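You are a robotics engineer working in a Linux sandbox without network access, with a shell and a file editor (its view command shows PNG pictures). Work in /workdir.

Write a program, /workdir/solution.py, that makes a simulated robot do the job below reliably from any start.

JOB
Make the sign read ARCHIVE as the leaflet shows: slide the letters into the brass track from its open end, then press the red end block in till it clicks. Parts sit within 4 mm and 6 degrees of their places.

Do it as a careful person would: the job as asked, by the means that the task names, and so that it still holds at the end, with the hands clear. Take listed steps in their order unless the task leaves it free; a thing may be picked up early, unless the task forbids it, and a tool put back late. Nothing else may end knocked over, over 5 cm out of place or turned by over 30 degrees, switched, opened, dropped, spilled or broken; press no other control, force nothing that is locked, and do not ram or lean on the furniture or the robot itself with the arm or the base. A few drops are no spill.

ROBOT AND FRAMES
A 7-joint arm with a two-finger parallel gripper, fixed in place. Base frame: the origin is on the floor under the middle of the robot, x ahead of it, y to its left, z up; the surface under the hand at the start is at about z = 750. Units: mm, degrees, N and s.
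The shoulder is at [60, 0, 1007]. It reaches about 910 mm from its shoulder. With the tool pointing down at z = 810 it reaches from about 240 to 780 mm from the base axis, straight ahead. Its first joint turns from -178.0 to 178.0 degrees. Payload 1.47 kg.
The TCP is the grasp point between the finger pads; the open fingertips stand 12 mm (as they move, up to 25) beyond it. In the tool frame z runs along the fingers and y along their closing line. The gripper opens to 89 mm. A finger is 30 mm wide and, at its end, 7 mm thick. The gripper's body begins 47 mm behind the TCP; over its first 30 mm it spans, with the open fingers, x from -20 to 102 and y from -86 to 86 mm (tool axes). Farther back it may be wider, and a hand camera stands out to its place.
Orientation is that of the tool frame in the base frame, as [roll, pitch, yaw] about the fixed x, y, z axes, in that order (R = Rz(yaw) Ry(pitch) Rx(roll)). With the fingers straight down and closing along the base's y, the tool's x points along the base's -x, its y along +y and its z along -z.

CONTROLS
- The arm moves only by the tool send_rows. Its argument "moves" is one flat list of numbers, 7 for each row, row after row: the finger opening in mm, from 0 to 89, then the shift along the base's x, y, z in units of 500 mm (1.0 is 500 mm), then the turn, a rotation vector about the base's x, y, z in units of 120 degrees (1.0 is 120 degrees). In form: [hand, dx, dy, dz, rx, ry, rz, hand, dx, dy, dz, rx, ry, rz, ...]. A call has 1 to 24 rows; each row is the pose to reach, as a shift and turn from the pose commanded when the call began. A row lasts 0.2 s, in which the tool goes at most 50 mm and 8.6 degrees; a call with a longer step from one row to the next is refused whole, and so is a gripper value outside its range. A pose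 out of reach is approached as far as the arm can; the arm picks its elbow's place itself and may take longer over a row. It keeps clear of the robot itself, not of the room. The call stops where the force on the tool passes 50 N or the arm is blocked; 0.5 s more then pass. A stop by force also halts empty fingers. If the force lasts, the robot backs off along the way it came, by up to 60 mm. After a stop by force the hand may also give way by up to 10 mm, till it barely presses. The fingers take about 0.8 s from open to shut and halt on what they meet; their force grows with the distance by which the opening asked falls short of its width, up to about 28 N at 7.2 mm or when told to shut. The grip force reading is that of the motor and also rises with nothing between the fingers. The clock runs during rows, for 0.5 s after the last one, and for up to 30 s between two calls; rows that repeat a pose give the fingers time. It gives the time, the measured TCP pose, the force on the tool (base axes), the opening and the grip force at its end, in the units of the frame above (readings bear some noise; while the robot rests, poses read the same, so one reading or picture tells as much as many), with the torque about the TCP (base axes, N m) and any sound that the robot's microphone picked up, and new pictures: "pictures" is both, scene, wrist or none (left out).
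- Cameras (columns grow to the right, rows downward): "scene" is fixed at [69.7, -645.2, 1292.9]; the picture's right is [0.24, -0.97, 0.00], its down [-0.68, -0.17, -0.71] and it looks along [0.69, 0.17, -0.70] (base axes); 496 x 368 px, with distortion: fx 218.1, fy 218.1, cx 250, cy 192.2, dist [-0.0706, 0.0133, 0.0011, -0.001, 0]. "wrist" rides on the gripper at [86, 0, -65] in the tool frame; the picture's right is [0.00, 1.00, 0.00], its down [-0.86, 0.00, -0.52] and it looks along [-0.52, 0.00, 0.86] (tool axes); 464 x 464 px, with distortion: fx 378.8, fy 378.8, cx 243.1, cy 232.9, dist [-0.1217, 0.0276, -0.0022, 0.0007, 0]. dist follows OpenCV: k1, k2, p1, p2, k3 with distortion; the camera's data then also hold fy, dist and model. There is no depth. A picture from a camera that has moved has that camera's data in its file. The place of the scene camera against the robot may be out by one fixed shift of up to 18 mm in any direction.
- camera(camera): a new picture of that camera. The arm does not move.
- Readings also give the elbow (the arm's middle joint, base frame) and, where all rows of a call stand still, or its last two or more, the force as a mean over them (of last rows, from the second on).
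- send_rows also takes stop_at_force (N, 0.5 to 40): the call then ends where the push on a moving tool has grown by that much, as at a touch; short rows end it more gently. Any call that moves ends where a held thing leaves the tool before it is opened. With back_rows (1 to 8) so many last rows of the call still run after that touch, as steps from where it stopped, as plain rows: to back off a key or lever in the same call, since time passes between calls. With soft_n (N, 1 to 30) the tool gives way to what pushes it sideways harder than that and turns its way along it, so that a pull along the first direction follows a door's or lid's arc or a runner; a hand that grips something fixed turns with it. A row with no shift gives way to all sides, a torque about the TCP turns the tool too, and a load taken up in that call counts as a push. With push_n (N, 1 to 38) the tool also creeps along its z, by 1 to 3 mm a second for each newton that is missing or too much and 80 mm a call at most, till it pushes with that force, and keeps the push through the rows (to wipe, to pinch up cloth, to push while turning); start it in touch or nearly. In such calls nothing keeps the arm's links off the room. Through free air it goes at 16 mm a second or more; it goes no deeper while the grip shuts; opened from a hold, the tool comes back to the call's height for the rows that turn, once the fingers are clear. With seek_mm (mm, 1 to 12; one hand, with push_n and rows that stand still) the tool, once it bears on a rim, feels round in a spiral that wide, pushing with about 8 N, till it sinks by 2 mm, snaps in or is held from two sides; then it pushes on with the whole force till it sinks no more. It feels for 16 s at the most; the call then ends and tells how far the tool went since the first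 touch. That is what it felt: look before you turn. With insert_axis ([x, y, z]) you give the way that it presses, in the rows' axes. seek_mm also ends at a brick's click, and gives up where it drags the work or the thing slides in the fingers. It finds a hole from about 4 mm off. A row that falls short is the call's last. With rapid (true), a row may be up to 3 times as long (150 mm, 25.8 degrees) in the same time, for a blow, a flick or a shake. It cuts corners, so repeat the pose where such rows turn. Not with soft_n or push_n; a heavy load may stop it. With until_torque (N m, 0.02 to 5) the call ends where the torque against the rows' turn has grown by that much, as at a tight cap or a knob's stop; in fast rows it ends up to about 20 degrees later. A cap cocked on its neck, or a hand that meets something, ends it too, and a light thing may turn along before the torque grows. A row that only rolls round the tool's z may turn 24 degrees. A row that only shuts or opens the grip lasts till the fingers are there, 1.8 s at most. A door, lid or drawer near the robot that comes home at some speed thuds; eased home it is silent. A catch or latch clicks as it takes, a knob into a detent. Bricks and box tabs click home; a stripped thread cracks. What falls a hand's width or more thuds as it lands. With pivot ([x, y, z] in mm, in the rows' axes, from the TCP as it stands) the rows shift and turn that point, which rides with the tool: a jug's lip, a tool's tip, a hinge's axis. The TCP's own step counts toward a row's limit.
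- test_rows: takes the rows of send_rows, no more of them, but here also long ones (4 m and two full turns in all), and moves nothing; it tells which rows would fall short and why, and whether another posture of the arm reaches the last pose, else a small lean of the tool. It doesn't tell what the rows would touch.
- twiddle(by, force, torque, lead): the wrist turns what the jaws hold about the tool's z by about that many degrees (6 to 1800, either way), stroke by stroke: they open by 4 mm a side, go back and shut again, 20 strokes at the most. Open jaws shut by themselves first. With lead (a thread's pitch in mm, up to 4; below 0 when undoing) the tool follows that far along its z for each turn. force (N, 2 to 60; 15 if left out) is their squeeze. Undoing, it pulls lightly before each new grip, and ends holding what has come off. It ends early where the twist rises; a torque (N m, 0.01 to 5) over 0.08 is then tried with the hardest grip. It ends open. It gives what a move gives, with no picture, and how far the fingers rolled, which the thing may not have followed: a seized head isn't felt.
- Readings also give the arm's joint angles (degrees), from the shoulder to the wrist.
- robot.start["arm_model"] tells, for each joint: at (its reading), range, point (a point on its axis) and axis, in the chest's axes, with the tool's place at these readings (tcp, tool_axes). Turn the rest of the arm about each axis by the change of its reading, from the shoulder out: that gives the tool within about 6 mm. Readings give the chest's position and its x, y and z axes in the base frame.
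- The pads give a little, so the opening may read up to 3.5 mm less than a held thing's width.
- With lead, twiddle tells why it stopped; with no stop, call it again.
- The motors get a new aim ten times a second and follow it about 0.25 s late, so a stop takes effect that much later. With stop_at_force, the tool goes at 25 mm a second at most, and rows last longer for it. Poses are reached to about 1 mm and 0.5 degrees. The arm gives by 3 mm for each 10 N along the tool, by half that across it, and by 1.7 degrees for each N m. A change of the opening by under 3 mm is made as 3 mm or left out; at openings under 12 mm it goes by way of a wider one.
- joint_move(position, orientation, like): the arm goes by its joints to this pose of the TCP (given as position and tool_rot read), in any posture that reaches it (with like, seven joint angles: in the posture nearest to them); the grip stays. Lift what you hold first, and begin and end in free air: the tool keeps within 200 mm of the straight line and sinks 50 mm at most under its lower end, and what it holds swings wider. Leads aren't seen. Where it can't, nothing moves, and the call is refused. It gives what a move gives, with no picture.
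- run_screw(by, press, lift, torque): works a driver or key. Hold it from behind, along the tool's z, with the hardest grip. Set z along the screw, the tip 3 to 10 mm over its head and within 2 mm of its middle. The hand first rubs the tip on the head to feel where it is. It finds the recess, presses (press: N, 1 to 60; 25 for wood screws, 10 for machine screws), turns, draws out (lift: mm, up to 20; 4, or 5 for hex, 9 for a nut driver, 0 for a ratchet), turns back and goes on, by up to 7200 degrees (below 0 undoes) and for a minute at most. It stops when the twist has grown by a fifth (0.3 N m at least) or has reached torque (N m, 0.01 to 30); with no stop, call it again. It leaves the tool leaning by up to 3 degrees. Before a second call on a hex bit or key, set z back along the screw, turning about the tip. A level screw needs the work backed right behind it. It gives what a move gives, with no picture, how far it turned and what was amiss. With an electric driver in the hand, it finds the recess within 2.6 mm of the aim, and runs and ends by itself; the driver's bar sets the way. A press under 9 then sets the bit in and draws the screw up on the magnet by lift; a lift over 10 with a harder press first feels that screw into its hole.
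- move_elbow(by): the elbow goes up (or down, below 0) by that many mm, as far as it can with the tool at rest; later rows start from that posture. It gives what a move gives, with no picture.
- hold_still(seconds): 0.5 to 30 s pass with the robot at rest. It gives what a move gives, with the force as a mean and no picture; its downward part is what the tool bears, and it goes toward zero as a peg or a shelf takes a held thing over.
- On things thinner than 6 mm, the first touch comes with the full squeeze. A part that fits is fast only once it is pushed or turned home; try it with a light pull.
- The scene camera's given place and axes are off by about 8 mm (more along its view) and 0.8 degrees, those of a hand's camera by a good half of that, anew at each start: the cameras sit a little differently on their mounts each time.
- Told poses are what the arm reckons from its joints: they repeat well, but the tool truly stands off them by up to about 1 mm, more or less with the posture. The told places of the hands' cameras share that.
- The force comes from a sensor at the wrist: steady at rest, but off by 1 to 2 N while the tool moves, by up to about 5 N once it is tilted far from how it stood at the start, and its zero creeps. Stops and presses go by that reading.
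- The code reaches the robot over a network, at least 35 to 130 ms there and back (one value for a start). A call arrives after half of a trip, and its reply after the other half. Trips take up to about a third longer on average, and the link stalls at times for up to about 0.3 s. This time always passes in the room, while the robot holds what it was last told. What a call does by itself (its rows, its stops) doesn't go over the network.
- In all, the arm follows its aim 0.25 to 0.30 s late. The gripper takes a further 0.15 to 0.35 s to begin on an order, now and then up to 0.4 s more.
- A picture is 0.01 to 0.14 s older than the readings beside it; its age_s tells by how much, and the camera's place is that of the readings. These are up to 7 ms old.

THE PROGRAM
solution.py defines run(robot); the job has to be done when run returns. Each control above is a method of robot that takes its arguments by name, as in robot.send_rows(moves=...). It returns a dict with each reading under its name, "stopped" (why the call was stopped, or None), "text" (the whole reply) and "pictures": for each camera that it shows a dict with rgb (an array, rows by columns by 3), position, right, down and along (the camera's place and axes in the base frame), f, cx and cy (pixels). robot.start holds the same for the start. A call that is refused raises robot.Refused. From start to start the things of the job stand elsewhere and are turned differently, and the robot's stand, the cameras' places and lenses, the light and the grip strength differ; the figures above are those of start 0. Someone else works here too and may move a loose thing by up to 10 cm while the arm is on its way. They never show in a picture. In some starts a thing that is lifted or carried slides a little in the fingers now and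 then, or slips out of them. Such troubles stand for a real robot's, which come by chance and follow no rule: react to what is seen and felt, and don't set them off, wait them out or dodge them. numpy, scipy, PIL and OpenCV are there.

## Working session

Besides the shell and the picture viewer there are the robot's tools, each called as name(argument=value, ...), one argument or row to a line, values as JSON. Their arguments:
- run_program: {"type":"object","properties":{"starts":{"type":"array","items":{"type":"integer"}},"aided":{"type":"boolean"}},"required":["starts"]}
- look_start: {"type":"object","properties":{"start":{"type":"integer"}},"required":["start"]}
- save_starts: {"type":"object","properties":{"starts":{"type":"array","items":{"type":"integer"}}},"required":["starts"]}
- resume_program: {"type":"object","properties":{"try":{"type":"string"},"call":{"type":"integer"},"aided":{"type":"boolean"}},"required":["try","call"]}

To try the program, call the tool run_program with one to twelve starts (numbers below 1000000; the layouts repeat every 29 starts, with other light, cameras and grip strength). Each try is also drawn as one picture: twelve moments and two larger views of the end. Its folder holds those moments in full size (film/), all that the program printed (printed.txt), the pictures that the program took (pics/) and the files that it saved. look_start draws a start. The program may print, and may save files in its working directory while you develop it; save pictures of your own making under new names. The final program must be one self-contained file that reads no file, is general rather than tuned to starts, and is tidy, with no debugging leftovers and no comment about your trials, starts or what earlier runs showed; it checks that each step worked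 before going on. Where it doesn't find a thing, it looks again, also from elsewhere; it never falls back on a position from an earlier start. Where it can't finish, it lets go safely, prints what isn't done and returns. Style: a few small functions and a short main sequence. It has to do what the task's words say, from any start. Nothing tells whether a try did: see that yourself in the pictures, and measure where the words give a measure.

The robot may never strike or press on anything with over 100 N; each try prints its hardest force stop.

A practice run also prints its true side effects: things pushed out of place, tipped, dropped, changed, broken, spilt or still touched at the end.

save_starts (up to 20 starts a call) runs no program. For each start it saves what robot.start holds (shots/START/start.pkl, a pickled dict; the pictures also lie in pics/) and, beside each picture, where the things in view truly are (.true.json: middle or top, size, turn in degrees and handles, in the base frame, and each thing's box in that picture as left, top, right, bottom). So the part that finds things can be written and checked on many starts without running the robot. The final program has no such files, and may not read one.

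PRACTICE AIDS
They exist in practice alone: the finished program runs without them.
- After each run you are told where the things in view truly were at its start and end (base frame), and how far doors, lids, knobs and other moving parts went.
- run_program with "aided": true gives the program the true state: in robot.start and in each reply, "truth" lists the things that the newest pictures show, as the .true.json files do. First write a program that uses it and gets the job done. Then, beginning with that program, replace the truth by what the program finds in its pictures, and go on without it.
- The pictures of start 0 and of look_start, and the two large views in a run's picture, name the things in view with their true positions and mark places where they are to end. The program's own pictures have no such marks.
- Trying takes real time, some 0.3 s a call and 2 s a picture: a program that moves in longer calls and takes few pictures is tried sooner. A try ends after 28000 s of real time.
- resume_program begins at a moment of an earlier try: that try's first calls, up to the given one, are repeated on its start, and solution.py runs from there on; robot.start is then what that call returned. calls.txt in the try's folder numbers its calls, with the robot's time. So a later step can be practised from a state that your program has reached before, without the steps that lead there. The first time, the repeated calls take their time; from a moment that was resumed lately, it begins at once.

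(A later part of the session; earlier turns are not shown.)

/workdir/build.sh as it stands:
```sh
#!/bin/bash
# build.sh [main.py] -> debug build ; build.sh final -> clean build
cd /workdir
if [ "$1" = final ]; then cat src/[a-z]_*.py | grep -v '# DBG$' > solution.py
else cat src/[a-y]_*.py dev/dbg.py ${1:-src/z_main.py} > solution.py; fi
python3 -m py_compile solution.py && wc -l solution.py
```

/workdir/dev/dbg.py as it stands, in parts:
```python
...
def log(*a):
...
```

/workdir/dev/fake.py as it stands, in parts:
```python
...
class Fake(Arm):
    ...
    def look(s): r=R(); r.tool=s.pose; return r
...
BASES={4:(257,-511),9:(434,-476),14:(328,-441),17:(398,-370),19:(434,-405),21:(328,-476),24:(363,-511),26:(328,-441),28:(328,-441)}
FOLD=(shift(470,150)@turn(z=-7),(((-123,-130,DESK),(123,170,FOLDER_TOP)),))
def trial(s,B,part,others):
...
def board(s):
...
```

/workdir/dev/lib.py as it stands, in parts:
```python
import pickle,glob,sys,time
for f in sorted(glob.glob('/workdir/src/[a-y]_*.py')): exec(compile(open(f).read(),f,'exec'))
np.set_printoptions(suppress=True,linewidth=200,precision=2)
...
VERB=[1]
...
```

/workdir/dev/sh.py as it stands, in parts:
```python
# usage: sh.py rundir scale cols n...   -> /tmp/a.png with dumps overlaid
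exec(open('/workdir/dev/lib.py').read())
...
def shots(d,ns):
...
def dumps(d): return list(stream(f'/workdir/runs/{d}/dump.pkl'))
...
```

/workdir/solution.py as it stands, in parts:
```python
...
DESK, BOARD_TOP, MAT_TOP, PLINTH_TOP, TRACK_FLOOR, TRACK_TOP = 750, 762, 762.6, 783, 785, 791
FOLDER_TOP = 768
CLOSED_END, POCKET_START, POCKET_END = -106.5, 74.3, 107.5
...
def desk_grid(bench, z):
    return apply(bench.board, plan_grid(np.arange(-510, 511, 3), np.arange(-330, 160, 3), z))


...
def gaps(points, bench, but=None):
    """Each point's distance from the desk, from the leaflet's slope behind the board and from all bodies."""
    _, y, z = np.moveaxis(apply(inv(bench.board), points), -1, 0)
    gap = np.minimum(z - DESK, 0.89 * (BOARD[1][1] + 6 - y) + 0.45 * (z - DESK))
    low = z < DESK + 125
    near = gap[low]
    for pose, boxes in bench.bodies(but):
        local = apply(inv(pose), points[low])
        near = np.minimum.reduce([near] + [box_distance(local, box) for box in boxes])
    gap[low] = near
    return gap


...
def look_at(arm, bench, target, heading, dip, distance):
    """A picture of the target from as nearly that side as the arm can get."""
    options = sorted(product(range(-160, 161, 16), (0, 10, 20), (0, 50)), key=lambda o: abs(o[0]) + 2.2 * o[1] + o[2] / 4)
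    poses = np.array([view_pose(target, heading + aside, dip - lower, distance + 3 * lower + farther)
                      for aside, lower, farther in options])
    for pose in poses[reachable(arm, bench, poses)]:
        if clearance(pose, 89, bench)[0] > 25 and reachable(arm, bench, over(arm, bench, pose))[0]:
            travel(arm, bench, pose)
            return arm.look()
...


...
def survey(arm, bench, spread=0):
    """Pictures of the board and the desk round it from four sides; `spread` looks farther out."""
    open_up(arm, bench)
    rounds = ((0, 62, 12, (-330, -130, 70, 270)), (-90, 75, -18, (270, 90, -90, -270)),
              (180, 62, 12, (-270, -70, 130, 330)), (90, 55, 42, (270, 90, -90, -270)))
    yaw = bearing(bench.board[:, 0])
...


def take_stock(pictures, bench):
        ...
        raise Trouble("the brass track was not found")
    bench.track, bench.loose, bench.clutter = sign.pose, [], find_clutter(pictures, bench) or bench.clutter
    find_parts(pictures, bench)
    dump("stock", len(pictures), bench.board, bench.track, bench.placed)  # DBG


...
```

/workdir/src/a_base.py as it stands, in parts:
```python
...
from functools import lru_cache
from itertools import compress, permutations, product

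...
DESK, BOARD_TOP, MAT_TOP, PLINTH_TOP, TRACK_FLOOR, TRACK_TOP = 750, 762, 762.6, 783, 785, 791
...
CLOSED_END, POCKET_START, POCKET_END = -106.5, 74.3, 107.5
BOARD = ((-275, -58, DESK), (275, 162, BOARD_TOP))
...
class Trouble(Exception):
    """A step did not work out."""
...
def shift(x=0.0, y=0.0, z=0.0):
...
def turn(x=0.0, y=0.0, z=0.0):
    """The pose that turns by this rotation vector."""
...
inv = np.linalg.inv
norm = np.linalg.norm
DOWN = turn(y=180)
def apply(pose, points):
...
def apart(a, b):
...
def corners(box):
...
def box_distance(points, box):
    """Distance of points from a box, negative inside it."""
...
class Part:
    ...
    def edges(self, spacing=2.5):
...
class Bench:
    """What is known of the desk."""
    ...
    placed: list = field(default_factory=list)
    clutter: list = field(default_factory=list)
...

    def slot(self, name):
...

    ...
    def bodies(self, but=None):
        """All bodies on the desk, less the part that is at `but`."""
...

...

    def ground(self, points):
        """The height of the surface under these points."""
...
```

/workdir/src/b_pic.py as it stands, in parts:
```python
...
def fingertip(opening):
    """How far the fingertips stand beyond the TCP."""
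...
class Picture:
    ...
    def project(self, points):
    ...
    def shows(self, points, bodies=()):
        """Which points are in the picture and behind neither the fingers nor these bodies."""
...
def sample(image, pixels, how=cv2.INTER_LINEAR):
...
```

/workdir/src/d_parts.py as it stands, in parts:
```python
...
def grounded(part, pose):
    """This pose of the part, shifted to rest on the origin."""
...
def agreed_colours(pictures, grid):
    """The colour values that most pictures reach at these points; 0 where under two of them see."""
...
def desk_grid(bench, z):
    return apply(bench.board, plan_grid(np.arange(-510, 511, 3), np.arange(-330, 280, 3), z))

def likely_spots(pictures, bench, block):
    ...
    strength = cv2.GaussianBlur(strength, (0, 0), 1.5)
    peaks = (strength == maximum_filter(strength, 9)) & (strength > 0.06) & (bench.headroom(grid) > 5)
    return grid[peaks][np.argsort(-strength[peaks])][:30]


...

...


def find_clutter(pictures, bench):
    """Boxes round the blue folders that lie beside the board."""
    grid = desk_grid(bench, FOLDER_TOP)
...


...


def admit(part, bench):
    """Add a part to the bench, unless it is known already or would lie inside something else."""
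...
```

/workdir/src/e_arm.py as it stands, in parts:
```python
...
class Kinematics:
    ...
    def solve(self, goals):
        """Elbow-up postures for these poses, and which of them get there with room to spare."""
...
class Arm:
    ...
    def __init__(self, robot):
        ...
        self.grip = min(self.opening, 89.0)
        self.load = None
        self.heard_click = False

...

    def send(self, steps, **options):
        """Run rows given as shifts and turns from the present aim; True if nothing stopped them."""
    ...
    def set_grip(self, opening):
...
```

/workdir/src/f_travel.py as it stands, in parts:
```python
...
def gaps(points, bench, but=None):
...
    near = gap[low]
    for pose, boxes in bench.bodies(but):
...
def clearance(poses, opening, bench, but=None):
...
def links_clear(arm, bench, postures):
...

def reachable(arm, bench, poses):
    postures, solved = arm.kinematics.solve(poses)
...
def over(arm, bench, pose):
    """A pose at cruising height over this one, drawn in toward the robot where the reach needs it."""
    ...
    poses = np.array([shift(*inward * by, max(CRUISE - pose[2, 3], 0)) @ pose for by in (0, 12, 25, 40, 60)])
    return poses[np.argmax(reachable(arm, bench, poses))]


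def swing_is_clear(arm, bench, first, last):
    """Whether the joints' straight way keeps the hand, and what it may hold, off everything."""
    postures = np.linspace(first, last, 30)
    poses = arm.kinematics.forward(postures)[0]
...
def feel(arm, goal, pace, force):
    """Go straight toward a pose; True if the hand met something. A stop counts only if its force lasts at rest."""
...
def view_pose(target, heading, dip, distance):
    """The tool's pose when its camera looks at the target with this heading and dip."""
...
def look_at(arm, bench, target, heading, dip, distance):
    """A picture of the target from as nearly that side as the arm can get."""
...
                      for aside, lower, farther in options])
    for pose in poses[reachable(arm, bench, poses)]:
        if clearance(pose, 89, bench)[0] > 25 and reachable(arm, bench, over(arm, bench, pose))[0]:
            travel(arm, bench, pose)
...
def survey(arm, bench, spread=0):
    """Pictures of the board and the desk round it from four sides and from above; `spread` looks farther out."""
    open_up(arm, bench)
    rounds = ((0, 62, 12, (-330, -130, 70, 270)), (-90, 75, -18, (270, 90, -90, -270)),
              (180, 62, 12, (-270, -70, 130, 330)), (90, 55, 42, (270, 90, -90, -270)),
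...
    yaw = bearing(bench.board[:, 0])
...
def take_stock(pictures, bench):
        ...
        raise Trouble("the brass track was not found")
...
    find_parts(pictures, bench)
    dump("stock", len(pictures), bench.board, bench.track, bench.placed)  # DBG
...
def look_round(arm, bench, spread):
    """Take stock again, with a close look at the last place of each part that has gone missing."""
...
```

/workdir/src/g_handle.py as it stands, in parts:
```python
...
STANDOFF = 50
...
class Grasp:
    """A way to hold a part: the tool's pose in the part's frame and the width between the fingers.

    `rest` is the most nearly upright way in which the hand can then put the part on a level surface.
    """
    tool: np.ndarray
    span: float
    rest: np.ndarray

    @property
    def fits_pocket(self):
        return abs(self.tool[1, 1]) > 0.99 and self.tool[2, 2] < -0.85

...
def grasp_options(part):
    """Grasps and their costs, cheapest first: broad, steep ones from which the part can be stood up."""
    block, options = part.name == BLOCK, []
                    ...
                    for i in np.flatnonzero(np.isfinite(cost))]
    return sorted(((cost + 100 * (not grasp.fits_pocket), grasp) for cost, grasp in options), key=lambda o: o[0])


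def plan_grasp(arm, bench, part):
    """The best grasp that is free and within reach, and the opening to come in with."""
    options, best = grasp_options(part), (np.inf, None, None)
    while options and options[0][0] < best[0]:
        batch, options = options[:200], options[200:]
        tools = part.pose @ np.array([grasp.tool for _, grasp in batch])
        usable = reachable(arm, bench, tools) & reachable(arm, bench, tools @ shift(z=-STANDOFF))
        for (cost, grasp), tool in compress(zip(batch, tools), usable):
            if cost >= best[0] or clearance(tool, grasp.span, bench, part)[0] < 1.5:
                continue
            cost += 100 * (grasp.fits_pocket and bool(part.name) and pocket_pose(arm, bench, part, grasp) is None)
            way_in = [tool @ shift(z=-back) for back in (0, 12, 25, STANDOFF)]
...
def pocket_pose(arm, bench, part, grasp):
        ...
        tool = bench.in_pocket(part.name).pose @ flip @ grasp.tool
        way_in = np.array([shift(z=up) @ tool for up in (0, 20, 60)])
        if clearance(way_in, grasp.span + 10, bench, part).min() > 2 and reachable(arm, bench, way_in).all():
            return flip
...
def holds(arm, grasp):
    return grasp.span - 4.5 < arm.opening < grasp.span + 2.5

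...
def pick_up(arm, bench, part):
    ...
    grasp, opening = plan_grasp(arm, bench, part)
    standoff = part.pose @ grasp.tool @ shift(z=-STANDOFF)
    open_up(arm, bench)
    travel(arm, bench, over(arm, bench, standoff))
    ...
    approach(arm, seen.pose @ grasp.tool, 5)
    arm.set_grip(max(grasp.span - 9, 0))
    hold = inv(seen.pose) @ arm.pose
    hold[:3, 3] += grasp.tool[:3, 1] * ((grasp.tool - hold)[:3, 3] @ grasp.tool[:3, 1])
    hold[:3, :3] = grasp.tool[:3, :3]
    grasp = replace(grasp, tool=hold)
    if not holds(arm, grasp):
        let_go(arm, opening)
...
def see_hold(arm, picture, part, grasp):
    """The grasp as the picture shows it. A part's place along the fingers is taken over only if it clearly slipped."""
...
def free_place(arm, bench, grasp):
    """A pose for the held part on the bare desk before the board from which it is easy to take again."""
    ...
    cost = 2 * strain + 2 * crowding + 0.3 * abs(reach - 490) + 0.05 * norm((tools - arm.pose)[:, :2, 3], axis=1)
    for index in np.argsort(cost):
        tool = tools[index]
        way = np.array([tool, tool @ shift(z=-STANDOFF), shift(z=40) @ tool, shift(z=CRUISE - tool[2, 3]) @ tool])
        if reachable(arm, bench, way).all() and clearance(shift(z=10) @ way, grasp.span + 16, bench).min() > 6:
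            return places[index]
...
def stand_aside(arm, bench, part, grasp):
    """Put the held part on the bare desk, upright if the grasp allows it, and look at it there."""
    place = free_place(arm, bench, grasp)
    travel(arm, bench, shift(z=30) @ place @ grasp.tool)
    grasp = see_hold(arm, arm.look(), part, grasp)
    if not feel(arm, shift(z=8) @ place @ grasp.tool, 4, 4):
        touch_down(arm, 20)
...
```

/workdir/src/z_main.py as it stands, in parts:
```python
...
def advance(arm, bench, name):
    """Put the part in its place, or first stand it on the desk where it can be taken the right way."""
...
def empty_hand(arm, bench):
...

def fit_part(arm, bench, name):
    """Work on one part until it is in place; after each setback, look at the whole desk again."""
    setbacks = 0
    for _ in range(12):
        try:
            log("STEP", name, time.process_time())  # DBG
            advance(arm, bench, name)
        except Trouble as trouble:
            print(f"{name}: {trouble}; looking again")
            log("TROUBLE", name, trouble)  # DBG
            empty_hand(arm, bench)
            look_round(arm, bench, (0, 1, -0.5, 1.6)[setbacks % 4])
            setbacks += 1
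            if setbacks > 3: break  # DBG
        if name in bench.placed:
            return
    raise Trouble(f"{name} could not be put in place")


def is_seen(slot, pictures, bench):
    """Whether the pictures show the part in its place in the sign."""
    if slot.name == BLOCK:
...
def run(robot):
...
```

```bash
cd /workdir
python3 - <<'E'
import re
def sub(f,a,b):
    s=open(f).read(); assert s.count(a)==1,(f,a,s.count(a)); open(f,'w').write(s.replace(a,b))
A,D,F,G,Z=['/workdir/src/'+n for n in('a_base.py','d_parts.py','f_travel.py','g_handle.py','z_main.py')]
sub(A,'FOLDER_TOP = 768','FOLDER_TOP = 767')
sub(A,'''    clutter: list = field(default_factory=list)
''','''    clutter: list = field(default_factory=list)
    leaflet: float = 0.0
''')
sub(A,'''    def ground(self, points):''','''    def headroom(self, points):
        """How far points keep from the leaflet's slope behind the board and from the back of the desk."""
        x, y, z = np.moveaxis(apply(inv(self.board), points), -1, 0)
        beside = np.minimum.reduce([abs(x - self.leaflet) - 220, 300 - y, x + 360])
        return np.maximum(0.89 * (BOARD[1][1] + 6 - y) + 0.45 * (z - DESK), beside)

    def ground(self, points):''')
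sub(F,'''    """Each point's distance from the desk, from the leaflet's slope behind the board and from all bodies."""
    _, y, z = np.moveaxis(apply(inv(bench.board), points), -1, 0)
    gap = np.minimum(z - DESK, 0.89 * (BOARD[1][1] + 6 - y) + 0.45 * (z - DESK))
    low = z < DESK + 125
''','''    """Each point's distance from the desk and from all that stands on it."""
    gap = np.minimum(points[..., 2] - DESK, bench.headroom(points))
    low = points[..., 2] < DESK + 125
''')
sub(D,'np.arange(-330, 160, 3)','np.arange(-330, 280, 3)')
sub(D,'(strength > 0.06)\n','(strength > 0.06) & (bench.headroom(grid) > 5)\n')
s=open(D).read(); i=s.index('def find_clutter'); j=s.index('def admit')
s=s[:i]+'''def tight_box(patch, bare):
    """The body round the patch's points that takes in the fewest of the bare ones."""
    def box(yaw):
        flat = apply(turn(z=-yaw), patch)[:, :2]
        return (*flat.min(0) - 1, DESK), (*flat.max(0) + 1, FOLDER_TOP)

    yaw = min(range(90), key=lambda yaw: (box_distance(apply(turn(z=-yaw), bare), box(yaw)) < 0.1).sum())
    return turn(z=yaw), (box(yaw),)


def find_clutter(pictures, bench):
    """Boxes round the blue folders that lie beside the board."""
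    grid = desk_grid(bench, FOLDER_TOP)
    blue = agreed_colours(pictures, grid)[..., 2] * (bench.headroom(grid) > 0)
    count, labels = cv2.connectedComponents(np.uint8(blue > 0.7))
    patches = [grid[labels == label] for label in range(1, count)]
    return [tight_box(patch, grid[(labels == 0) & (blue != 0)]) for patch in patches if len(patch) > 300]


def find_leaflet(pictures, bench):
    """How far along the board the middle of the leaflet, 420 mm wide, stands."""
    xs = np.arange(-330, 331, 3)
    strip = apply(bench.board, [[(x, 184 + up / 2, DESK + up) for x in xs] for up in range(25, 60, 5)])
    white = agreed_colours(pictures, strip)[..., 0].mean(0)
    return xs[np.convolve(white, np.ones(141), "same").argmax()]


'''+s[j:]
open(D,'w').write(s)
sub(F,'''    bench.track, bench.loose, bench.clutter = sign.pose, [], find_clutter(pictures, bench) or bench.clutter
''','''    bench.track, bench.leaflet = sign.pose, find_leaflet(pictures, bench)
    bench.loose, bench.clutter = [], find_clutter(pictures, bench) or bench.clutter
''')
sub(F,'''(90, 55, 42, (270, 90, -90, -270)))''','''(90, 55, 42, (270, 90, -90, -270)),
              (-105, 100, 140, (-280, 220, 320)))''')
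sub(F,'from four sides;','from four sides and from above;')
sub(F,'''    options = sorted(product(range(-160, 161, 16), (0, 10, 20), (0, 50)), key=lambda o: abs(o[0]) + 2.2 * o[1] + o[2] / 4)
    poses = np.array([view_pose(target, heading + aside, dip - lower, distance + 3 * lower + farther)
''','''    options = sorted(product(range(-160, 161, 16), (0, 10, 20, -20 if dip > 90 else -40), (0, 50)),
                     key=lambda option: np.abs(option) @ [1, 2.2, 0.25])
    poses = np.array([view_pose(target, heading + aside, dip - lower, distance + 3 * max(lower, 0) + farther)
''')
E
cd dev; cat > t20.py <<'E'
import sys; sys.argv=['x']
exec(open('sh.py').read())
VERB[0]=0
for d,tr in (('013_start2',-8),('013_start6',20),('013_start13',-40),('013_start14',-1),('013_start20',29),('013_start23',-36),('010_start0',-27),('010_start1',-15)):
    D=dumps(d); tag,k,(n,B,T,_)=[x for x in D if x[0]=='stock'][0]
    pics=list(shots(d,range(k-n+1,k+1)).values()); b=Bench(B,T); b.leaflet=find_leaflet(pics,b); t=time.time()
    print(d,tr,b.leaflet,[apply(inv(B)@p,corners(bx[0]))[::2,:2].round().astype(int).tolist() for p,bx in find_clutter(pics,b)],round(time.time()-t,1))
E
python3 t20.py
```

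```text
013_start2 -8 -9 [[[545, 265], [510, 14], [364, 290], [329, 40]]] 0.9
013_start6 20 24 [[[545, 261], [511, 15], [363, 286], [329, 40]]] 0.8
013_start13 -40 -15 [[[545, 257], [511, 15], [363, 282], [329, 40]]] 0.8
013_start14 -1 39 [[[534, 205], [511, 15], [353, 227], [330, 37]]] 0.8
013_start20 29 24 [[[517, 200], [491, 19], [355, 222], [330, 41]]] 0.8
013_start23 -36 -120 [[[520, 278], [511, 31], [324, 285], [315, 38]]] 0.8
010_start0 -27 15 [[[525, 223], [496, 18], [358, 247], [329, 41]]] 0.8
010_start1 -15 27 [[[520, 198], [495, 18], [355, 221], [330, 42]]] 0.8
```

```bash
cd /workdir/dev; cat > t20.py <<'E'
import sys; sys.argv=['x']
exec(open('sh.py').read())
VERB[0]=0; ims=[]
for d,tr in (('013_start13',-40),('013_start14',-1),('013_start23',-36)):
    D=dumps(d); tag,k,(n,B,T,_)=[x for x in D if x[0]=='stock'][0]
    pics=list(shots(d,range(k-n+1,k+1)).values()); b=Bench(B,T)
    xs = np.arange(-330, 331, 1.5)
    strip = apply(B, [[(x, 184 + up / 2, DESK + up) for x in xs] for up in range(70, 0, -2)])
    rows=[(sample(p.rgb,p.project(strip))*p.shows(strip)[...,None])[:,:,::-1] for p in pics]
    rows=sorted(rows,key=lambda r:-(r>0).sum())[:8]
    w=agreed_colours(pics,strip); rows.append(np.repeat(np.uint8(w[...,:1]*255),3,2))
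    g=desk_grid(b,767); bl=agreed_colours(pics,g)[::-1,:,2]; rows.append(cv2.resize(np.uint8(np.dstack([np.clip(bl*128+100,0,255)]*2+[(bl>0.7)*255])),(len(xs),260)))
    ims.append(np.vstack(rows))
cv2.imwrite('/tmp/a.png',np.hstack(ims))
E
python3 t20.py
```

```text
(no output)
```

View /tmp/a.png

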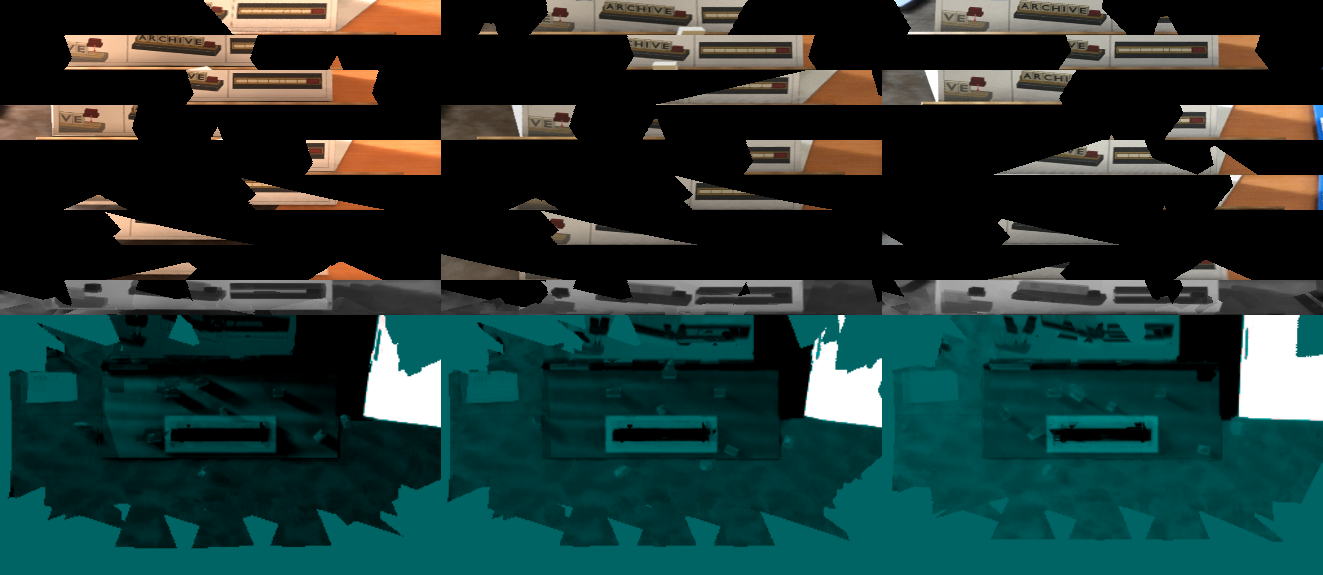

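```bash
cd /workdir; cat > dev/ed.py <<'E'
A,P,C,D,E,F,G,Z=['/workdir/src/'+n for n in('a_base.py','b_pic.py','c_board.py','d_parts.py','e_arm.py','f_travel.py','g_handle.py','z_main.py')]
def sub(f,a,b):
    s=open(f).read(); assert s.count(a)==1,(f,a,s.count(a)); open(f,'w').write(s.replace(a,b))
def redef(f,name,new):
    import re
    s=open(f).read(); m=re.search(r'^def '+name+r'\(.*?(?=\n\n\n|\Z)',s,re.S|re.M); assert m,name
    open(f,'w').write(s[:m.start()]+new.strip('\n')+('\n' if m.end()==len(s) else '')+s[m.end():])
E
python3 - <<'E'
exec(open('/workdir/dev/ed.py').read())
redef(D,'find_leaflet','''
def find_leaflet(pictures, bench):
    """How far along the board the leaflet's middle stands, from where its white bottom margin ends."""
    xs = np.arange(100, 321, 2)
    margin = apply(bench.board, [[(x, 184 + up / 2, DESK + up) for x in xs] for up in range(8, 22, 3)])
    white = agreed_colours(pictures, margin)[..., 0].max(0)
    return xs[10 + np.convolve(white, np.repeat([-1, 1], 10), "valid").argmax()] - LEAFLET_WIDTH / 2
''')
sub(A,'FOLDER_TOP = 767','FOLDER_TOP, LEAFLET_WIDTH = 767, 420')
sub(A,'abs(x - self.leaflet) - 220,','abs(x - self.leaflet) - LEAFLET_WIDTH / 2 - 8,')
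redef(F,'reachable','''
def reachable(arm, bench, *stages):
    """Which ways the arm can follow in one posture; each stage holds one pose of every way."""
    postures, solved = arm.kinematics.solve(stages)
    fine = (solved & links_clear(arm, bench, postures)).reshape(len(stages), -1).all(0)
    return fine & (np.ptp(postures.reshape(len(stages), -1, 7), axis=0).max(1) < 50)
''')
sub(F,'''    return poses[np.argmax(reachable(arm, bench, poses))]''','''    return poses[np.argmax(reachable(arm, bench, poses))]


def can_descend(arm, bench, *way):
    """Whether the arm can come down from cruising height and follow these poses."""
    return reachable(arm, bench, over(arm, bench, way[0]), *way)[0]''')
sub(F,'reachable(arm, bench, over(arm, bench, pose))[0]:','can_descend(arm, bench, pose):')
sub(G,'''        usable = reachable(arm, bench, tools) & reachable(arm, bench, tools @ shift(z=-STANDOFF))
''','''        usable = reachable(arm, bench, tools, tools @ shift(z=-STANDOFF))
''')
sub(G,'''            if cost >= best[0] or clearance(tool, grasp.span, bench, part)[0] < 1.5:
                continue
''','''            cost += arm.misgiving(tool)
            if (cost >= best[0] or clearance(tool, grasp.span, bench, part)[0] < 1.5
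                    or not can_descend(arm, bench, tool @ shift(z=-STANDOFF), tool)):
                continue
''')
sub(G,'''        way_in = np.array([shift(z=up) @ tool for up in (0, 20, 60)])
        if clearance(way_in, grasp.span + 10, bench, part).min() > 2 and reachable(arm, bench, way_in).all():''','''        way_in = [shift(z=up) @ tool for up in (0, 20, 60)]
        if clearance(way_in, grasp.span + 10, bench, part).min() > 2 and can_descend(arm, bench, *way_in):''')
sub(G,'''        if reachable(arm, bench, way).all() and clearance''','''        if reachable(arm, bench, *way)[0] and clearance''')
sub(G,'''    for index in np.argsort(cost):
''','''    for index in np.argsort(cost + [arm.misgiving(tool) for tool in tools]):
''')
sub(G,'''    return sorted(((cost + 100 * (not grasp.fits_pocket), grasp) for cost, grasp in options), key=lambda o: o[0])
''','''    return [(cost + 100 * (not grasp.fits_pocket), grasp) for cost, grasp in options]


def rough_options(part):
    """Grasps across the part's outline from any side, good only for moving it as it lies, and their costs."""
    rest, options = grounded(part, part.pose), []
    outline = apply(rest, part.edges(1)[0])
    for yaw in range(0, 360, 10):
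        across = apply(turn(z=-yaw), outline)[:, 1]
        span = np.ptp(across)
        middle = turn(z=yaw) @ shift(y=across.min() + span / 2)
        for lean, aside, higher in product(range(-45, 46, 9), (-7, 0, 7), (0, 3)):
            tips = max(outline[:, 2].max() - 22, 3.5 + 15 * abs(np.sin(np.radians(lean)))) + higher
            tool = middle @ shift(aside, 0, tips) @ turn(y=lean) @ DOWN @ shift(z=-fingertip(span))
            cost = 210 + 2.5 * span + 0.02 * lean ** 2 + 3 * abs(aside) + 8 * higher
            options.append((cost, Grasp(inv(rest) @ tool, span, rest, rough=True)))
    return options
''')
sub(G,'"""Grasps and their costs, cheapest first: broad, steep ones from which the part can be stood up."""','"""Grasps and their costs; the cheapest are broad, steep ones from which the part can be stood up."""')
sub(G,'''    options, best = grasp_options(part), (np.inf, None, None)
''','''    options, best = sorted(grasp_options(part) + rough_options(part), key=lambda o: o[0]), (np.inf, None, None)
''')
sub(G,'''    rest: np.ndarray

''','''    rest: np.ndarray
    rough: bool = False

''')
sub(G,'''level surface.
    """''','''level surface.
    A rough grasp is not square to two faces, so the part may turn as the fingers shut.
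    """''')
sub(G,'return abs(self.tool[1, 1]) > 0.99 and','return not self.rough and abs(self.tool[1, 1]) > 0.99 and')
sub(G,'''    arm.set_grip(max(grasp.span - 9, 0))
''','''    arm.set_grip(0 if grasp.rough else grasp.span - 9)
''')
sub(G,'''    grasp = replace(grasp, tool=hold)
''','''    grasp = replace(grasp, tool=hold, span=max(arm.opening + 1, 10) if grasp.rough else grasp.span)
''')
sub(G,'''    return grasp.span - 4.5 < arm.opening < grasp.span + 2.5''','''    return (6 if grasp.rough else grasp.span - 4.5) < arm.opening < grasp.span + 2.5''')
sub(G,'''    standoff = part.pose @ grasp.tool @ shift(z=-STANDOFF)
''','''    arm.tried.append(part.pose @ grasp.tool)
    standoff = part.pose @ grasp.tool @ shift(z=-STANDOFF)
''')
sub(G,'''    place = free_place(arm, bench, grasp)
''','''    place = free_place(arm, bench, grasp)
    arm.tried.append(place @ grasp.tool)
''')
sub(E,'''        self.load = None
''','''        self.load, self.tried = None, []
''')
sub(E,'''    def send(self, steps, **options):''','''    def misgiving(self, tool):
        """A cost for going once more to a pose that has been tried already."""
        return sum(60 for pose in self.tried if apart(pose, tool) < 10 and norm((pose - tool)[:3, :3]) < 0.45)

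    def send(self, steps, **options):''')
redef(Z,'fit_part','''
def fit_part(arm, bench, name):
    """Work on one part until it is in place; after each setback, look at the whole desk again."""
    spreads, in_doubt = cycle((0, 1, -0.5, 1.6)), False
    for _ in range(14):
        try:
            log("STEP", name, time.process_time())  # DBG
            if in_doubt:
                empty_hand(arm, bench)
                look_round(arm, bench, next(spreads))
            advance(arm, bench, name)
            in_doubt = False
        except Trouble as trouble:
            print(f"{name}: {trouble}; looking again")
            log("TROUBLE", name, trouble)  # DBG
            if _ > 6: break  # DBG
            in_doubt = True
        if name in bench.placed:
            return arm.tried.clear()
    raise Trouble(f"{name} could not be put in place")
''')
sub(A,'from itertools import compress, permutations, product','from itertools import compress, cycle, permutations, product')
E
cd dev; cat > t20.py <<'E'
import sys; sys.argv=['x']
exec(open('sh.py').read())
VERB[0]=0
for d,tr in (('013_start2',-8),('013_start6',20),('013_start13',-40),('013_start14',-1),('013_start20',29),('013_start23',-36),('010_start0',-27),('010_start1',-15)):
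    D=dumps(d); tag,k,(n,B,T,_)=[x for x in D if x[0]=='stock'][0]
    pics=list(shots(d,range(k-n+1,k+1)).values()); b=Bench(B,T); print(tr,find_leaflet(pics,b),end=' | ')
E
python3 t20.py; python3 t17.py 013_start6 013_start23 013_start20 013_start13 013_start2 >/dev/null; time python3 t18.py 6 23 20 13 2 | grep -v "^ span"
```

```text
-8 -6.0 | 20 24.0 | -40 -42.0 | -1 4.0 | 29 26.0 | -36 -30.0 | -27 -22.0 | -15 -14.0 | 6 1107
GRASP end block 289 span 30.961796765655798 open 52.9617967656558 tool in part [ 0.18  0.2   0.96 -0.14 -0.96  0.22  3.44 21.53  6.26] lean [  9.   9. 101.]
23 1111
GRASP end block 281 span 32 open 54 tool in part [-1.    0.    0.   -0.   -0.64  0.77  0.   21.4  -8.83] lean [ 41.  39. 101.]
20 1127
GRASP end block 299 span 35.74903832929542 open 57.74903832929542 tool in part [-0.42 -0.18 -0.89  0.   -0.98  0.19 -0.49 19.27  7.24] lean [  0.   0. 101.]
13 1127
GRASP end block 298 span 24 open 46 tool in part [-0.   -0.   -1.    0.34 -0.94  0.   -3.57 27.36 12.  ] lean [ 23.  23. 101.]
2 1126
GRASP end block 269 span 32 open 54 tool in part [-1.    0.    0.   -0.   -0.77  0.64  0.   24.32 -0.57] lean [ 30.  29. 101.]
real	0m11.310s
user	0m16.679s
sys	0m0.187s
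```

```bash
cd /workdir; python3 - <<'E'
exec(open('/workdir/dev/ed.py').read())
sub(G,'''    grasp = see_hold(arm, arm.look(), part, grasp)
    if not feel(''','''    if not grasp.rough:
        grasp = see_hold(arm, arm.look(), part, grasp)
    if not feel(''')
sub('/workdir/dev/fake.py','FOLD=(shift(470,150)@turn(z=-7),(((-123,-130,DESK),(123,170,FOLDER_TOP)),))','FOLD=(shift(329,40)@turn(z=-8),(((0,0,DESK),(240,320,FOLDER_TOP)),))')
E
cd dev; export OMP_NUM_THREADS=1 OPENBLAS_NUM_THREADS=1; (python3 fake.py true 0 15 > /tmp/f1.txt 2>&1 &) ; python3 fake.py true 15 29; sleep 15; cat /tmp/f1.txt
```

```text
{'ok1': 83, 'ok2': 21, 'ok3': 21, 'ok4': 2} 155
```

```bash
cd /workdir/dev; sleep 20; cat /tmp/f1.txt; export OMP_NUM_THREADS=1 OPENBLAS_NUM_THREADS=1; (timeout 500 python3 fake.py 1 200 > /tmp/f1.txt 2>&1 &) ; timeout 500 python3 fake.py 2 200; sleep 25; cat /tmp/f1.txt
```

```text
{'ok1': 93, 'ok2': 26, 'ok3': 20} 172
27 I rest 2 [284. 130.] -139 r 792 1 no grasp is free and within reach
{'ok1': 81, 'ok4': 1, 'ok2': 60, 'ok3': 17, '1 no grasp is free and within reach': 1} 198
22 A rest 0 [315.  56.] 122 r 811 ok1unreach
```

```bash
cd /workdir; cat /tmp/f1.txt; ./build.sh
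```

```text
22 A rest 0 [315.  56.] 122 r 811 ok1unreach
{'ok3': 26, 'ok2': 64, 'ok1': 65, 'ok4': 2, 'ok1unreach': 1} 257
1514 solution.py
```

run_program(
  starts=[35,52,42,49,17,28],
  aided=true,
)

```text
start 35: the program ran to its end; ended at 1591 s after 954 calls; force stops 0; side effects: none; picture: runs/014_start35/film.png
truly, at the start (base frame, mm): letter a tile middle [471.0, -544.0, 782.0], turned -158.0 degrees; letter r tile middle [170.0, -712.0, 770.0], turned -70.0 degrees; letter c tile middle [434.0, -285.0, 763.0], turned 126.0 degrees; letter h tile middle [187.0, -627.0, 782.0], turned 93.0 degrees; letter i tile middle [418.0, -578.0, 782.0], turned -173.0 degrees; letter v tile middle [382.0, -315.0, 758.0], turned -165.0 degrees; letter e tile middle [588.0, -365.0, 782.0], turned -24.0 degrees; end block middle [309.0, -712.0, 770.0], turned 119.0 degrees
truly, at the end (base frame, mm): letter a tile middle [428.0, -412.0, 805.0], turned -135.0 degrees; letter r tile middle [408.0, -431.0, 805.0], turned -135.0 degrees; letter c tile middle [390.0, -450.0, 805.0], turned -135.0 degrees; letter h tile middle [370.0, -469.0, 805.0], turned -135.0 degrees; letter i tile middle [355.0, -485.0, 805.0], turned -135.0 degrees; letter v tile middle [339.0, -500.0, 805.0], turned -135.0 degrees; letter e tile middle [320.0, -520.0, 805.0], turned -135.0 degrees; end block middle [299.0, -541.0, 797.0], turned -135.0 degrees; sign base middle [363.0, -476.0, 785.0], turned -135.0 degrees; sign parts board middle [400.0, -513.0, 764.0], turned -135.0 degrees; letter n tile middle [509.0, -467.0, 782.0], turned -135.0 degrees; letter f tile middle [336.0, -640.0, 782.0], turned -135.0 degrees; stationery drawer middle [292.0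, -292.0, 637.0], slid to 0.0 (shut 0.0, open 270.0); sign leaflet middle [548.0, -692.0, 883.0], turned -134.0 degrees
truly, parts that move: stationery drawer slides from 0 (shut) to 270 (open) mm: 0 at the start, 0 to 0 on the way, 0 at the end; white-clipped folder cover turns from 0 (shut) to 182 (open) degrees: -0 at the start, -0 to -0 on the way, -0 at the end; manila folder cover turns from 0 (shut) to 182 (open) degrees: -0 at the start, -0 to -0 on the way, -0 at the end; navy folder cover turns from 0 (shut) to 182 (open) degrees: -0 at the start, -0 to -0 on the way, -0 at the end
R: the arm was stopped on its way; looking again
H: the arm was stopped on its way; looking again
V: the part is not in the fingers; looking again
V: the part is not in sight; looking again
V: the part is not in the fingers; looking again
end block: the arm was stopped on its way; looking again
end block: the part is not in the fingers; looking again
The sign reads ARCHIVE and the end block is home.

start 52: the program ran to its end; ended at 884 s after 492 calls; force stops 0; side effects: none; picture: runs/014_start52/film.png
truly, at the start (base frame, mm): letter a tile middle [470.0, -570.0, 782.0], turned 11.0 degrees; letter r tile middle [170.0, -687.0, 782.0], turned 33.0 degrees; letter c tile middle [388.0, -398.0, 770.0], turned -90.0 degrees; letter h tile middle [151.0, -777.0, 770.0], turned -2.0 degrees; letter i tile middle [394.0, -607.0, 782.0], turned -163.0 degrees; letter v tile middle [474.0, -437.0, 782.0], turned 79.0 degrees; letter e tile middle [556.0, -421.0, 782.0], turned 169.0 degrees; end block middle [295.0, -814.0, 770.0], turned 45.0 degrees
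truly, at the end (base frame, mm): letter a tile middle [428.0, -482.0, 805.0], turned -135.0 degrees; letter r tile middle [408.0, -502.0, 805.0], turned -135.0 degrees; letter c tile middle [390.0, -520.0, 805.0], turned -135.0 degrees; letter h tile middle [370.0, -540.0, 805.0], turned -135.0 degrees; letter i tile middle [355.0, -555.0, 805.0], turned -135.0 degrees; letter v tile middle [339.0, -571.0, 805.0], turned -135.0 degrees; letter e tile middle [320.0, -590.0, 805.0], turned -135.0 degrees; end block middle [299.0, -611.0, 797.0], turned 45.0 degrees; sign base middle [363.0, -547.0, 785.0], turned -135.0 degrees; sign parts board middle [400.0, -583.0, 764.0], turned -135.0 degrees; letter n tile middle [509.0, -537.0, 782.0], turned -135.0 degrees; letter f tile middle [336.0, -711.0, 782.0], turned -135.0 degrees; sign leaflet middle [582.0, -713.0, 883.0], turned -135.0 degrees
truly, parts that move: white-clipped folder cover turns from 0 (shut) to 182 (open) degrees: -0 at the start, -0 to -0 on the way, -0 at the end; manila folder cover turns from 0 (shut) to 182 (open) degrees: -0 at the start, -0 to -0 on the way, -0 at the end; navy folder cover turns from 0 (shut) to 182 (open) degrees: -0 at the start, -0 to -0 on the way, -0 at the end; stationery drawer slides from 0 (shut) to 270 (open) mm: 0 at the start, 0 to 0 on the way, 0 at the end
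The sign reads ARCHIVE and the end block is home.

start 42: the program ran to its end; ended at 1574 s after 932 calls; force stops 0; side effects: none; picture: runs/014_start42/film.png
truly, at the start (base frame, mm): letter a tile middle [409.0, -533.0, 782.0], turned -112.0 degrees; letter r tile middle [126.0, -636.0, 782.0], turned -90.0 degrees; letter c tile middle [255.0, -387.0, 770.0], turned -84.0 degrees; letter h tile middle [109.0, -701.0, 770.0], turned 157.0 degrees; letter i tile middle [326.0, -520.0, 783.0], turned -122.0 degrees; letter v tile middle [394.0, -361.0, 782.0], turned 52.0 degrees; letter e tile middle [534.0, -259.0, 770.0], turned -150.0 degrees; end block middle [170.0, -779.0, 758.0], turned 31.0 degrees; letter n tile middle [438.0, -467.0, 782.0], turned -135.0 degrees; sign base middle [292.0, -476.0, 785.0], turned -135.0 degrees
truly, at the end (base frame, mm): letter a tile middle [357.0, -411.0, 805.0], turned -135.0 degrees; letter r tile middle [338.0, -431.0, 805.0], turned -135.0 degrees; letter c tile middle [319.0, -450.0, 805.0], turned -135.0 degrees; letter h tile middle [300.0, -469.0, 805.0], turned -135.0 degrees; letter i tile middle [284.0, -484.0, 805.0], turned -135.0 degrees; letter v tile middle [268.0, -500.0, 805.0], turned -135.0 degrees; letter e tile middle [249.0, -519.0, 805.0], turned -135.0 degrees; end block middle [228.0, -541.0, 797.0], turned -135.0 degrees; sign base middle [292.0, -476.0, 785.0], turned -135.0 degrees; sign parts board middle [329.0, -513.0, 764.0], turned -135.0 degrees; letter n tile middle [439.0, -467.0, 782.0], turned -135.0 degrees; letter f tile middle [265.0, -640.0, 782.0], turned -135.0 degrees; stationery drawer middle [222.0, -292.0, 637.0], slid to 0.0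 (shut 0.0, open 270.0); sign leaflet middle [526.0, -653.0, 883.0], turned -135.0 degrees
truly, parts that move: stationery drawer slides from 0 (shut) to 270 (open) mm: 0 at the start, 0 to 0 on the way, 0 at the end; white-clipped folder cover turns from 0 (shut) to 182 (open) degrees: -0 at the start, -0 to -0 on the way, -0 at the end; manila folder cover turns from 0 (shut) to 182 (open) degrees: -0 at the start, -0 to -0 on the way, -0 at the end; navy folder cover turns from 0 (shut) to 182 (open) degrees: -0 at the start, -0 to -0 on the way, -0 at the end; cleaning drawer slides from 0 (shut) to 270 (open) mm: 0 at the start, 0 to 0 on the way, 0 at the end
H: the part is not in the fingers; looking again
H: the part is not in sight; looking again
H: the arm was stopped on its way; looking again
H: the part is not in the fingers; looking again
H: the arm was stopped on its way; looking again
end block: the arm was stopped on its way; looking again
end block: the part is not in the fingers; looking again
The sign reads ARCHIVE and the end block is home.

start 49: the program ran to its end; ended at 963 s after 531 calls; force stops 0; side effects: none; picture: runs/014_start49/film.png
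truly, at the start (base frame, mm): letter a tile middle [406.0, -455.0, 782.0], turned -71.0 degrees; letter r tile middle [137.0, -612.0, 763.0], turned -125.0 degrees; letter c tile middle [401.0, -227.0, 770.0], turned 178.0 degrees; letter h tile middle [207.0, -593.0, 782.0], turned -161.0 degrees; letter i tile middle [378.0, -494.0, 782.0], turned -41.0 degrees; letter v tile middle [430.0, -198.0, 758.0], turned -111.0 degrees; letter e tile middle [605.0, -310.0, 782.0], turned -14.0 degrees; end block middle [190.0, -677.0, 758.0], turned 15.0 degrees; sign base middle [363.0, -405.0, 785.0], turned -135.0 degrees; letter n tile middle [509.0, -396.0, 782.0], turned -135.0 degrees; sign parts board middle [400.0, -442.0, 764.0], turned -135.0 degrees; letter f tile middle [336.0, -569.0, 782.0], turned -135.0 degrees
truly, at the end (base frame, mm): letter a tile middle [428.0, -341.0, 805.0], turned -135.0 degrees; letter r tile middle [408.0, -360.0, 805.0], turned -135.0 degrees; letter c tile middle [390.0, -379.0, 805.0], turned -135.0 degrees; letter h tile middle [370.0, -399.0, 805.0], turned -135.0 degrees; letter i tile middle [355.0, -414.0, 805.0], turned -135.0 degrees; letter v tile middle [339.0, -429.0, 805.0], turned -135.0 degrees; letter e tile middle [320.0, -449.0, 805.0], turned -135.0 degrees; end block middle [299.0, -470.0, 797.0], turned -135.0 degrees; sign base middle [363.0, -405.0, 785.0], turned -135.0 degrees; sign parts board middle [400.0, -442.0, 764.0], turned -135.0 degrees; letter n tile middle [509.0, -396.0, 782.0], turned -135.0 degrees; letter f tile middle [336.0, -569.0, 782.0], turned -135.0 degrees; sign leaflet middle [539.0, -622.0, 883.0], turned -135.0 degrees
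truly, parts that move: white-clipped folder cover turns from 0 (shut) to 182 (open) degrees: -0 at the start, -0 to -0 on the way, -0 at the end; manila folder cover turns from 0 (shut) to 182 (open) degrees: -0 at the start, -0 to -0 on the way, -0 at the end; navy folder cover turns from 0 (shut) to 182 (open) degrees: -0 at the start, -0 to -0 on the way, -0 at the end
The sign reads ARCHIVE and the end block is home.

start 17: the program ran to its end; ended at 1273 s after 711 calls; force stops 0; side effects: none; picture: runs/014_start17/film.png
truly, at the start (base frame, mm): letter a tile middle [471.0, -400.0, 782.0], turned 124.0 degrees; letter r tile middle [204.0, -494.0, 782.0], turned -91.0 degrees; letter c tile middle [292.0, -357.0, 770.0], turned -101.0 degrees; letter h tile middle [154.0, -552.0, 770.0], turned 117.0 degrees; letter i tile middle [440.0, -452.0, 782.0], turned -117.0 degrees; letter v tile middle [521.0, -189.0, 782.0], turned 70.0 degrees; letter e tile middle [712.0, -246.0, 762.0], turned -16.0 degrees; end block middle [344.0, -684.0, 758.0], turned -92.0 degrees; index card middle [764.0, -170.0, 751.0], turned -132.0 degrees; letter n tile middle [545.0, -361.0, 782.0], turned -135.0 degrees
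truly, at the end (base frame, mm): letter a tile middle [463.0, -305.0, 805.0], turned -135.0 degrees; letter r tile middle [444.0, -324.0, 805.0], turned -135.0 degrees; letter c tile middle [425.0, -343.0, 805.0], turned -135.0 degrees; letter h tile middle [406.0, -362.0, 805.0], turned -135.0 degrees; letter i tile middle [391.0, -377.0, 805.0], turned -135.0 degrees; letter v tile middle [375.0, -394.0, 805.0], turned -135.0 degrees; letter e tile middle [356.0, -413.0, 805.0], turned -135.0 degrees; end block middle [335.0, -434.0, 797.0], turned 45.0 degrees; sign base middle [399.0, -369.0, 785.0], turned -135.0 degrees; sign parts board middle [435.0, -406.0, 764.0], turned -135.0 degrees; letter n tile middle [545.0, -360.0, 782.0], turned -135.0 degrees; letter f tile middle [372.0, -533.0, 782.0], turned -135.0 degrees; sign leaflet middle [605.0, -564.0, 883.0], turned -134.0 degrees
truly, parts that move: stationery drawer slides from 0 (shut) to 270 (open) mm: 0 at the start, 0 to 0 on the way, 0 at the end; white-clipped folder cover turns from 0 (shut) to 182 (open) degrees: -0 at the start, -0 to -0 on the way, -0 at the end; manila folder cover turns from 0 (shut) to 182 (open) degrees: -0 at the start, -0 to -0 on the way, -0 at the end; navy folder cover turns from 0 (shut) to 182 (open) degrees: -0 at the start, -0 to -0 on the way, -0 at the end
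end block: the arm was stopped on its way; looking again
end block: the part is not in sight; looking again
end block: the part is not where it was; looking again
The sign reads ARCHIVE and the end block is home.

start 28: the program ran to its end; ended at 749 s after 422 calls; force stops 0; side effects: none; picture: runs/014_start28/film.png
truly, at the start (base frame, mm): letter a tile middle [462.0, -484.0, 782.0], turned 177.0 degrees; letter r tile middle [229.0, -600.0, 782.0], turned -130.0 degrees; letter c tile middle [349.0, -310.0, 770.0], turned -45.0 degrees; letter h tile middle [137.0, -681.0, 770.0], turned -96.0 degrees; letter i tile middle [382.0, -532.0, 782.0], turned 108.0 degrees; letter v tile middle [419.0, -218.0, 770.0], turned 106.0 degrees; letter e tile middle [518.0, -339.0, 782.0], turned 41.0 degrees; end block middle [272.0, -773.0, 758.0], turned 42.0 degrees; index card middle [693.0, -240.0, 751.0], turned -132.0 degrees; letter n tile middle [474.0, -431.0, 782.0], turned -135.0 degrees
truly, at the end (base frame, mm): letter a tile middle [392.0, -376.0, 805.0], turned -135.0 degrees; letter r tile middle [373.0, -396.0, 805.0], turned -135.0 degrees; letter c tile middle [354.0, -415.0, 805.0], turned -135.0 degrees; letter h tile middle [335.0, -434.0, 805.0], turned -135.0 degrees; letter i tile middle [320.0, -449.0, 805.0], turned -135.0 degrees; letter v tile middle [304.0, -465.0, 805.0], turned -135.0 degrees; letter e tile middle [285.0, -484.0, 805.0], turned -135.0 degrees; end block middle [264.0, -505.0, 797.0], turned -135.0 degrees; sign base middle [328.0, -441.0, 785.0], turned -135.0 degrees; sign parts board middle [364.0, -477.0, 764.0], turned -135.0 degrees; letter n tile middle [474.0, -431.0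, 782.0], turned -135.0 degrees; letter f tile middle [301.0, -605.0, 782.0], turned -135.0 degrees; sign leaflet middle [546.0, -624.0, 883.0], turned -133.0 degrees
truly, parts that move: white-clipped folder cover turns from 0 (shut) to 182 (open) degrees: -0 at the start, -0 to -0 on the way, -0 at the end; manila folder cover turns from 0 (shut) to 182 (open) degrees: -0 at the start, -0 to -0 on the way, -0 at the end; navy folder cover turns from 0 (shut) to 182 (open) degrees: -0 at the start, -0 to -0 on the way, -0 at the end
end block: the arm was stopped on its way; looking again
The sign reads ARCHIVE and the end block is home.
```

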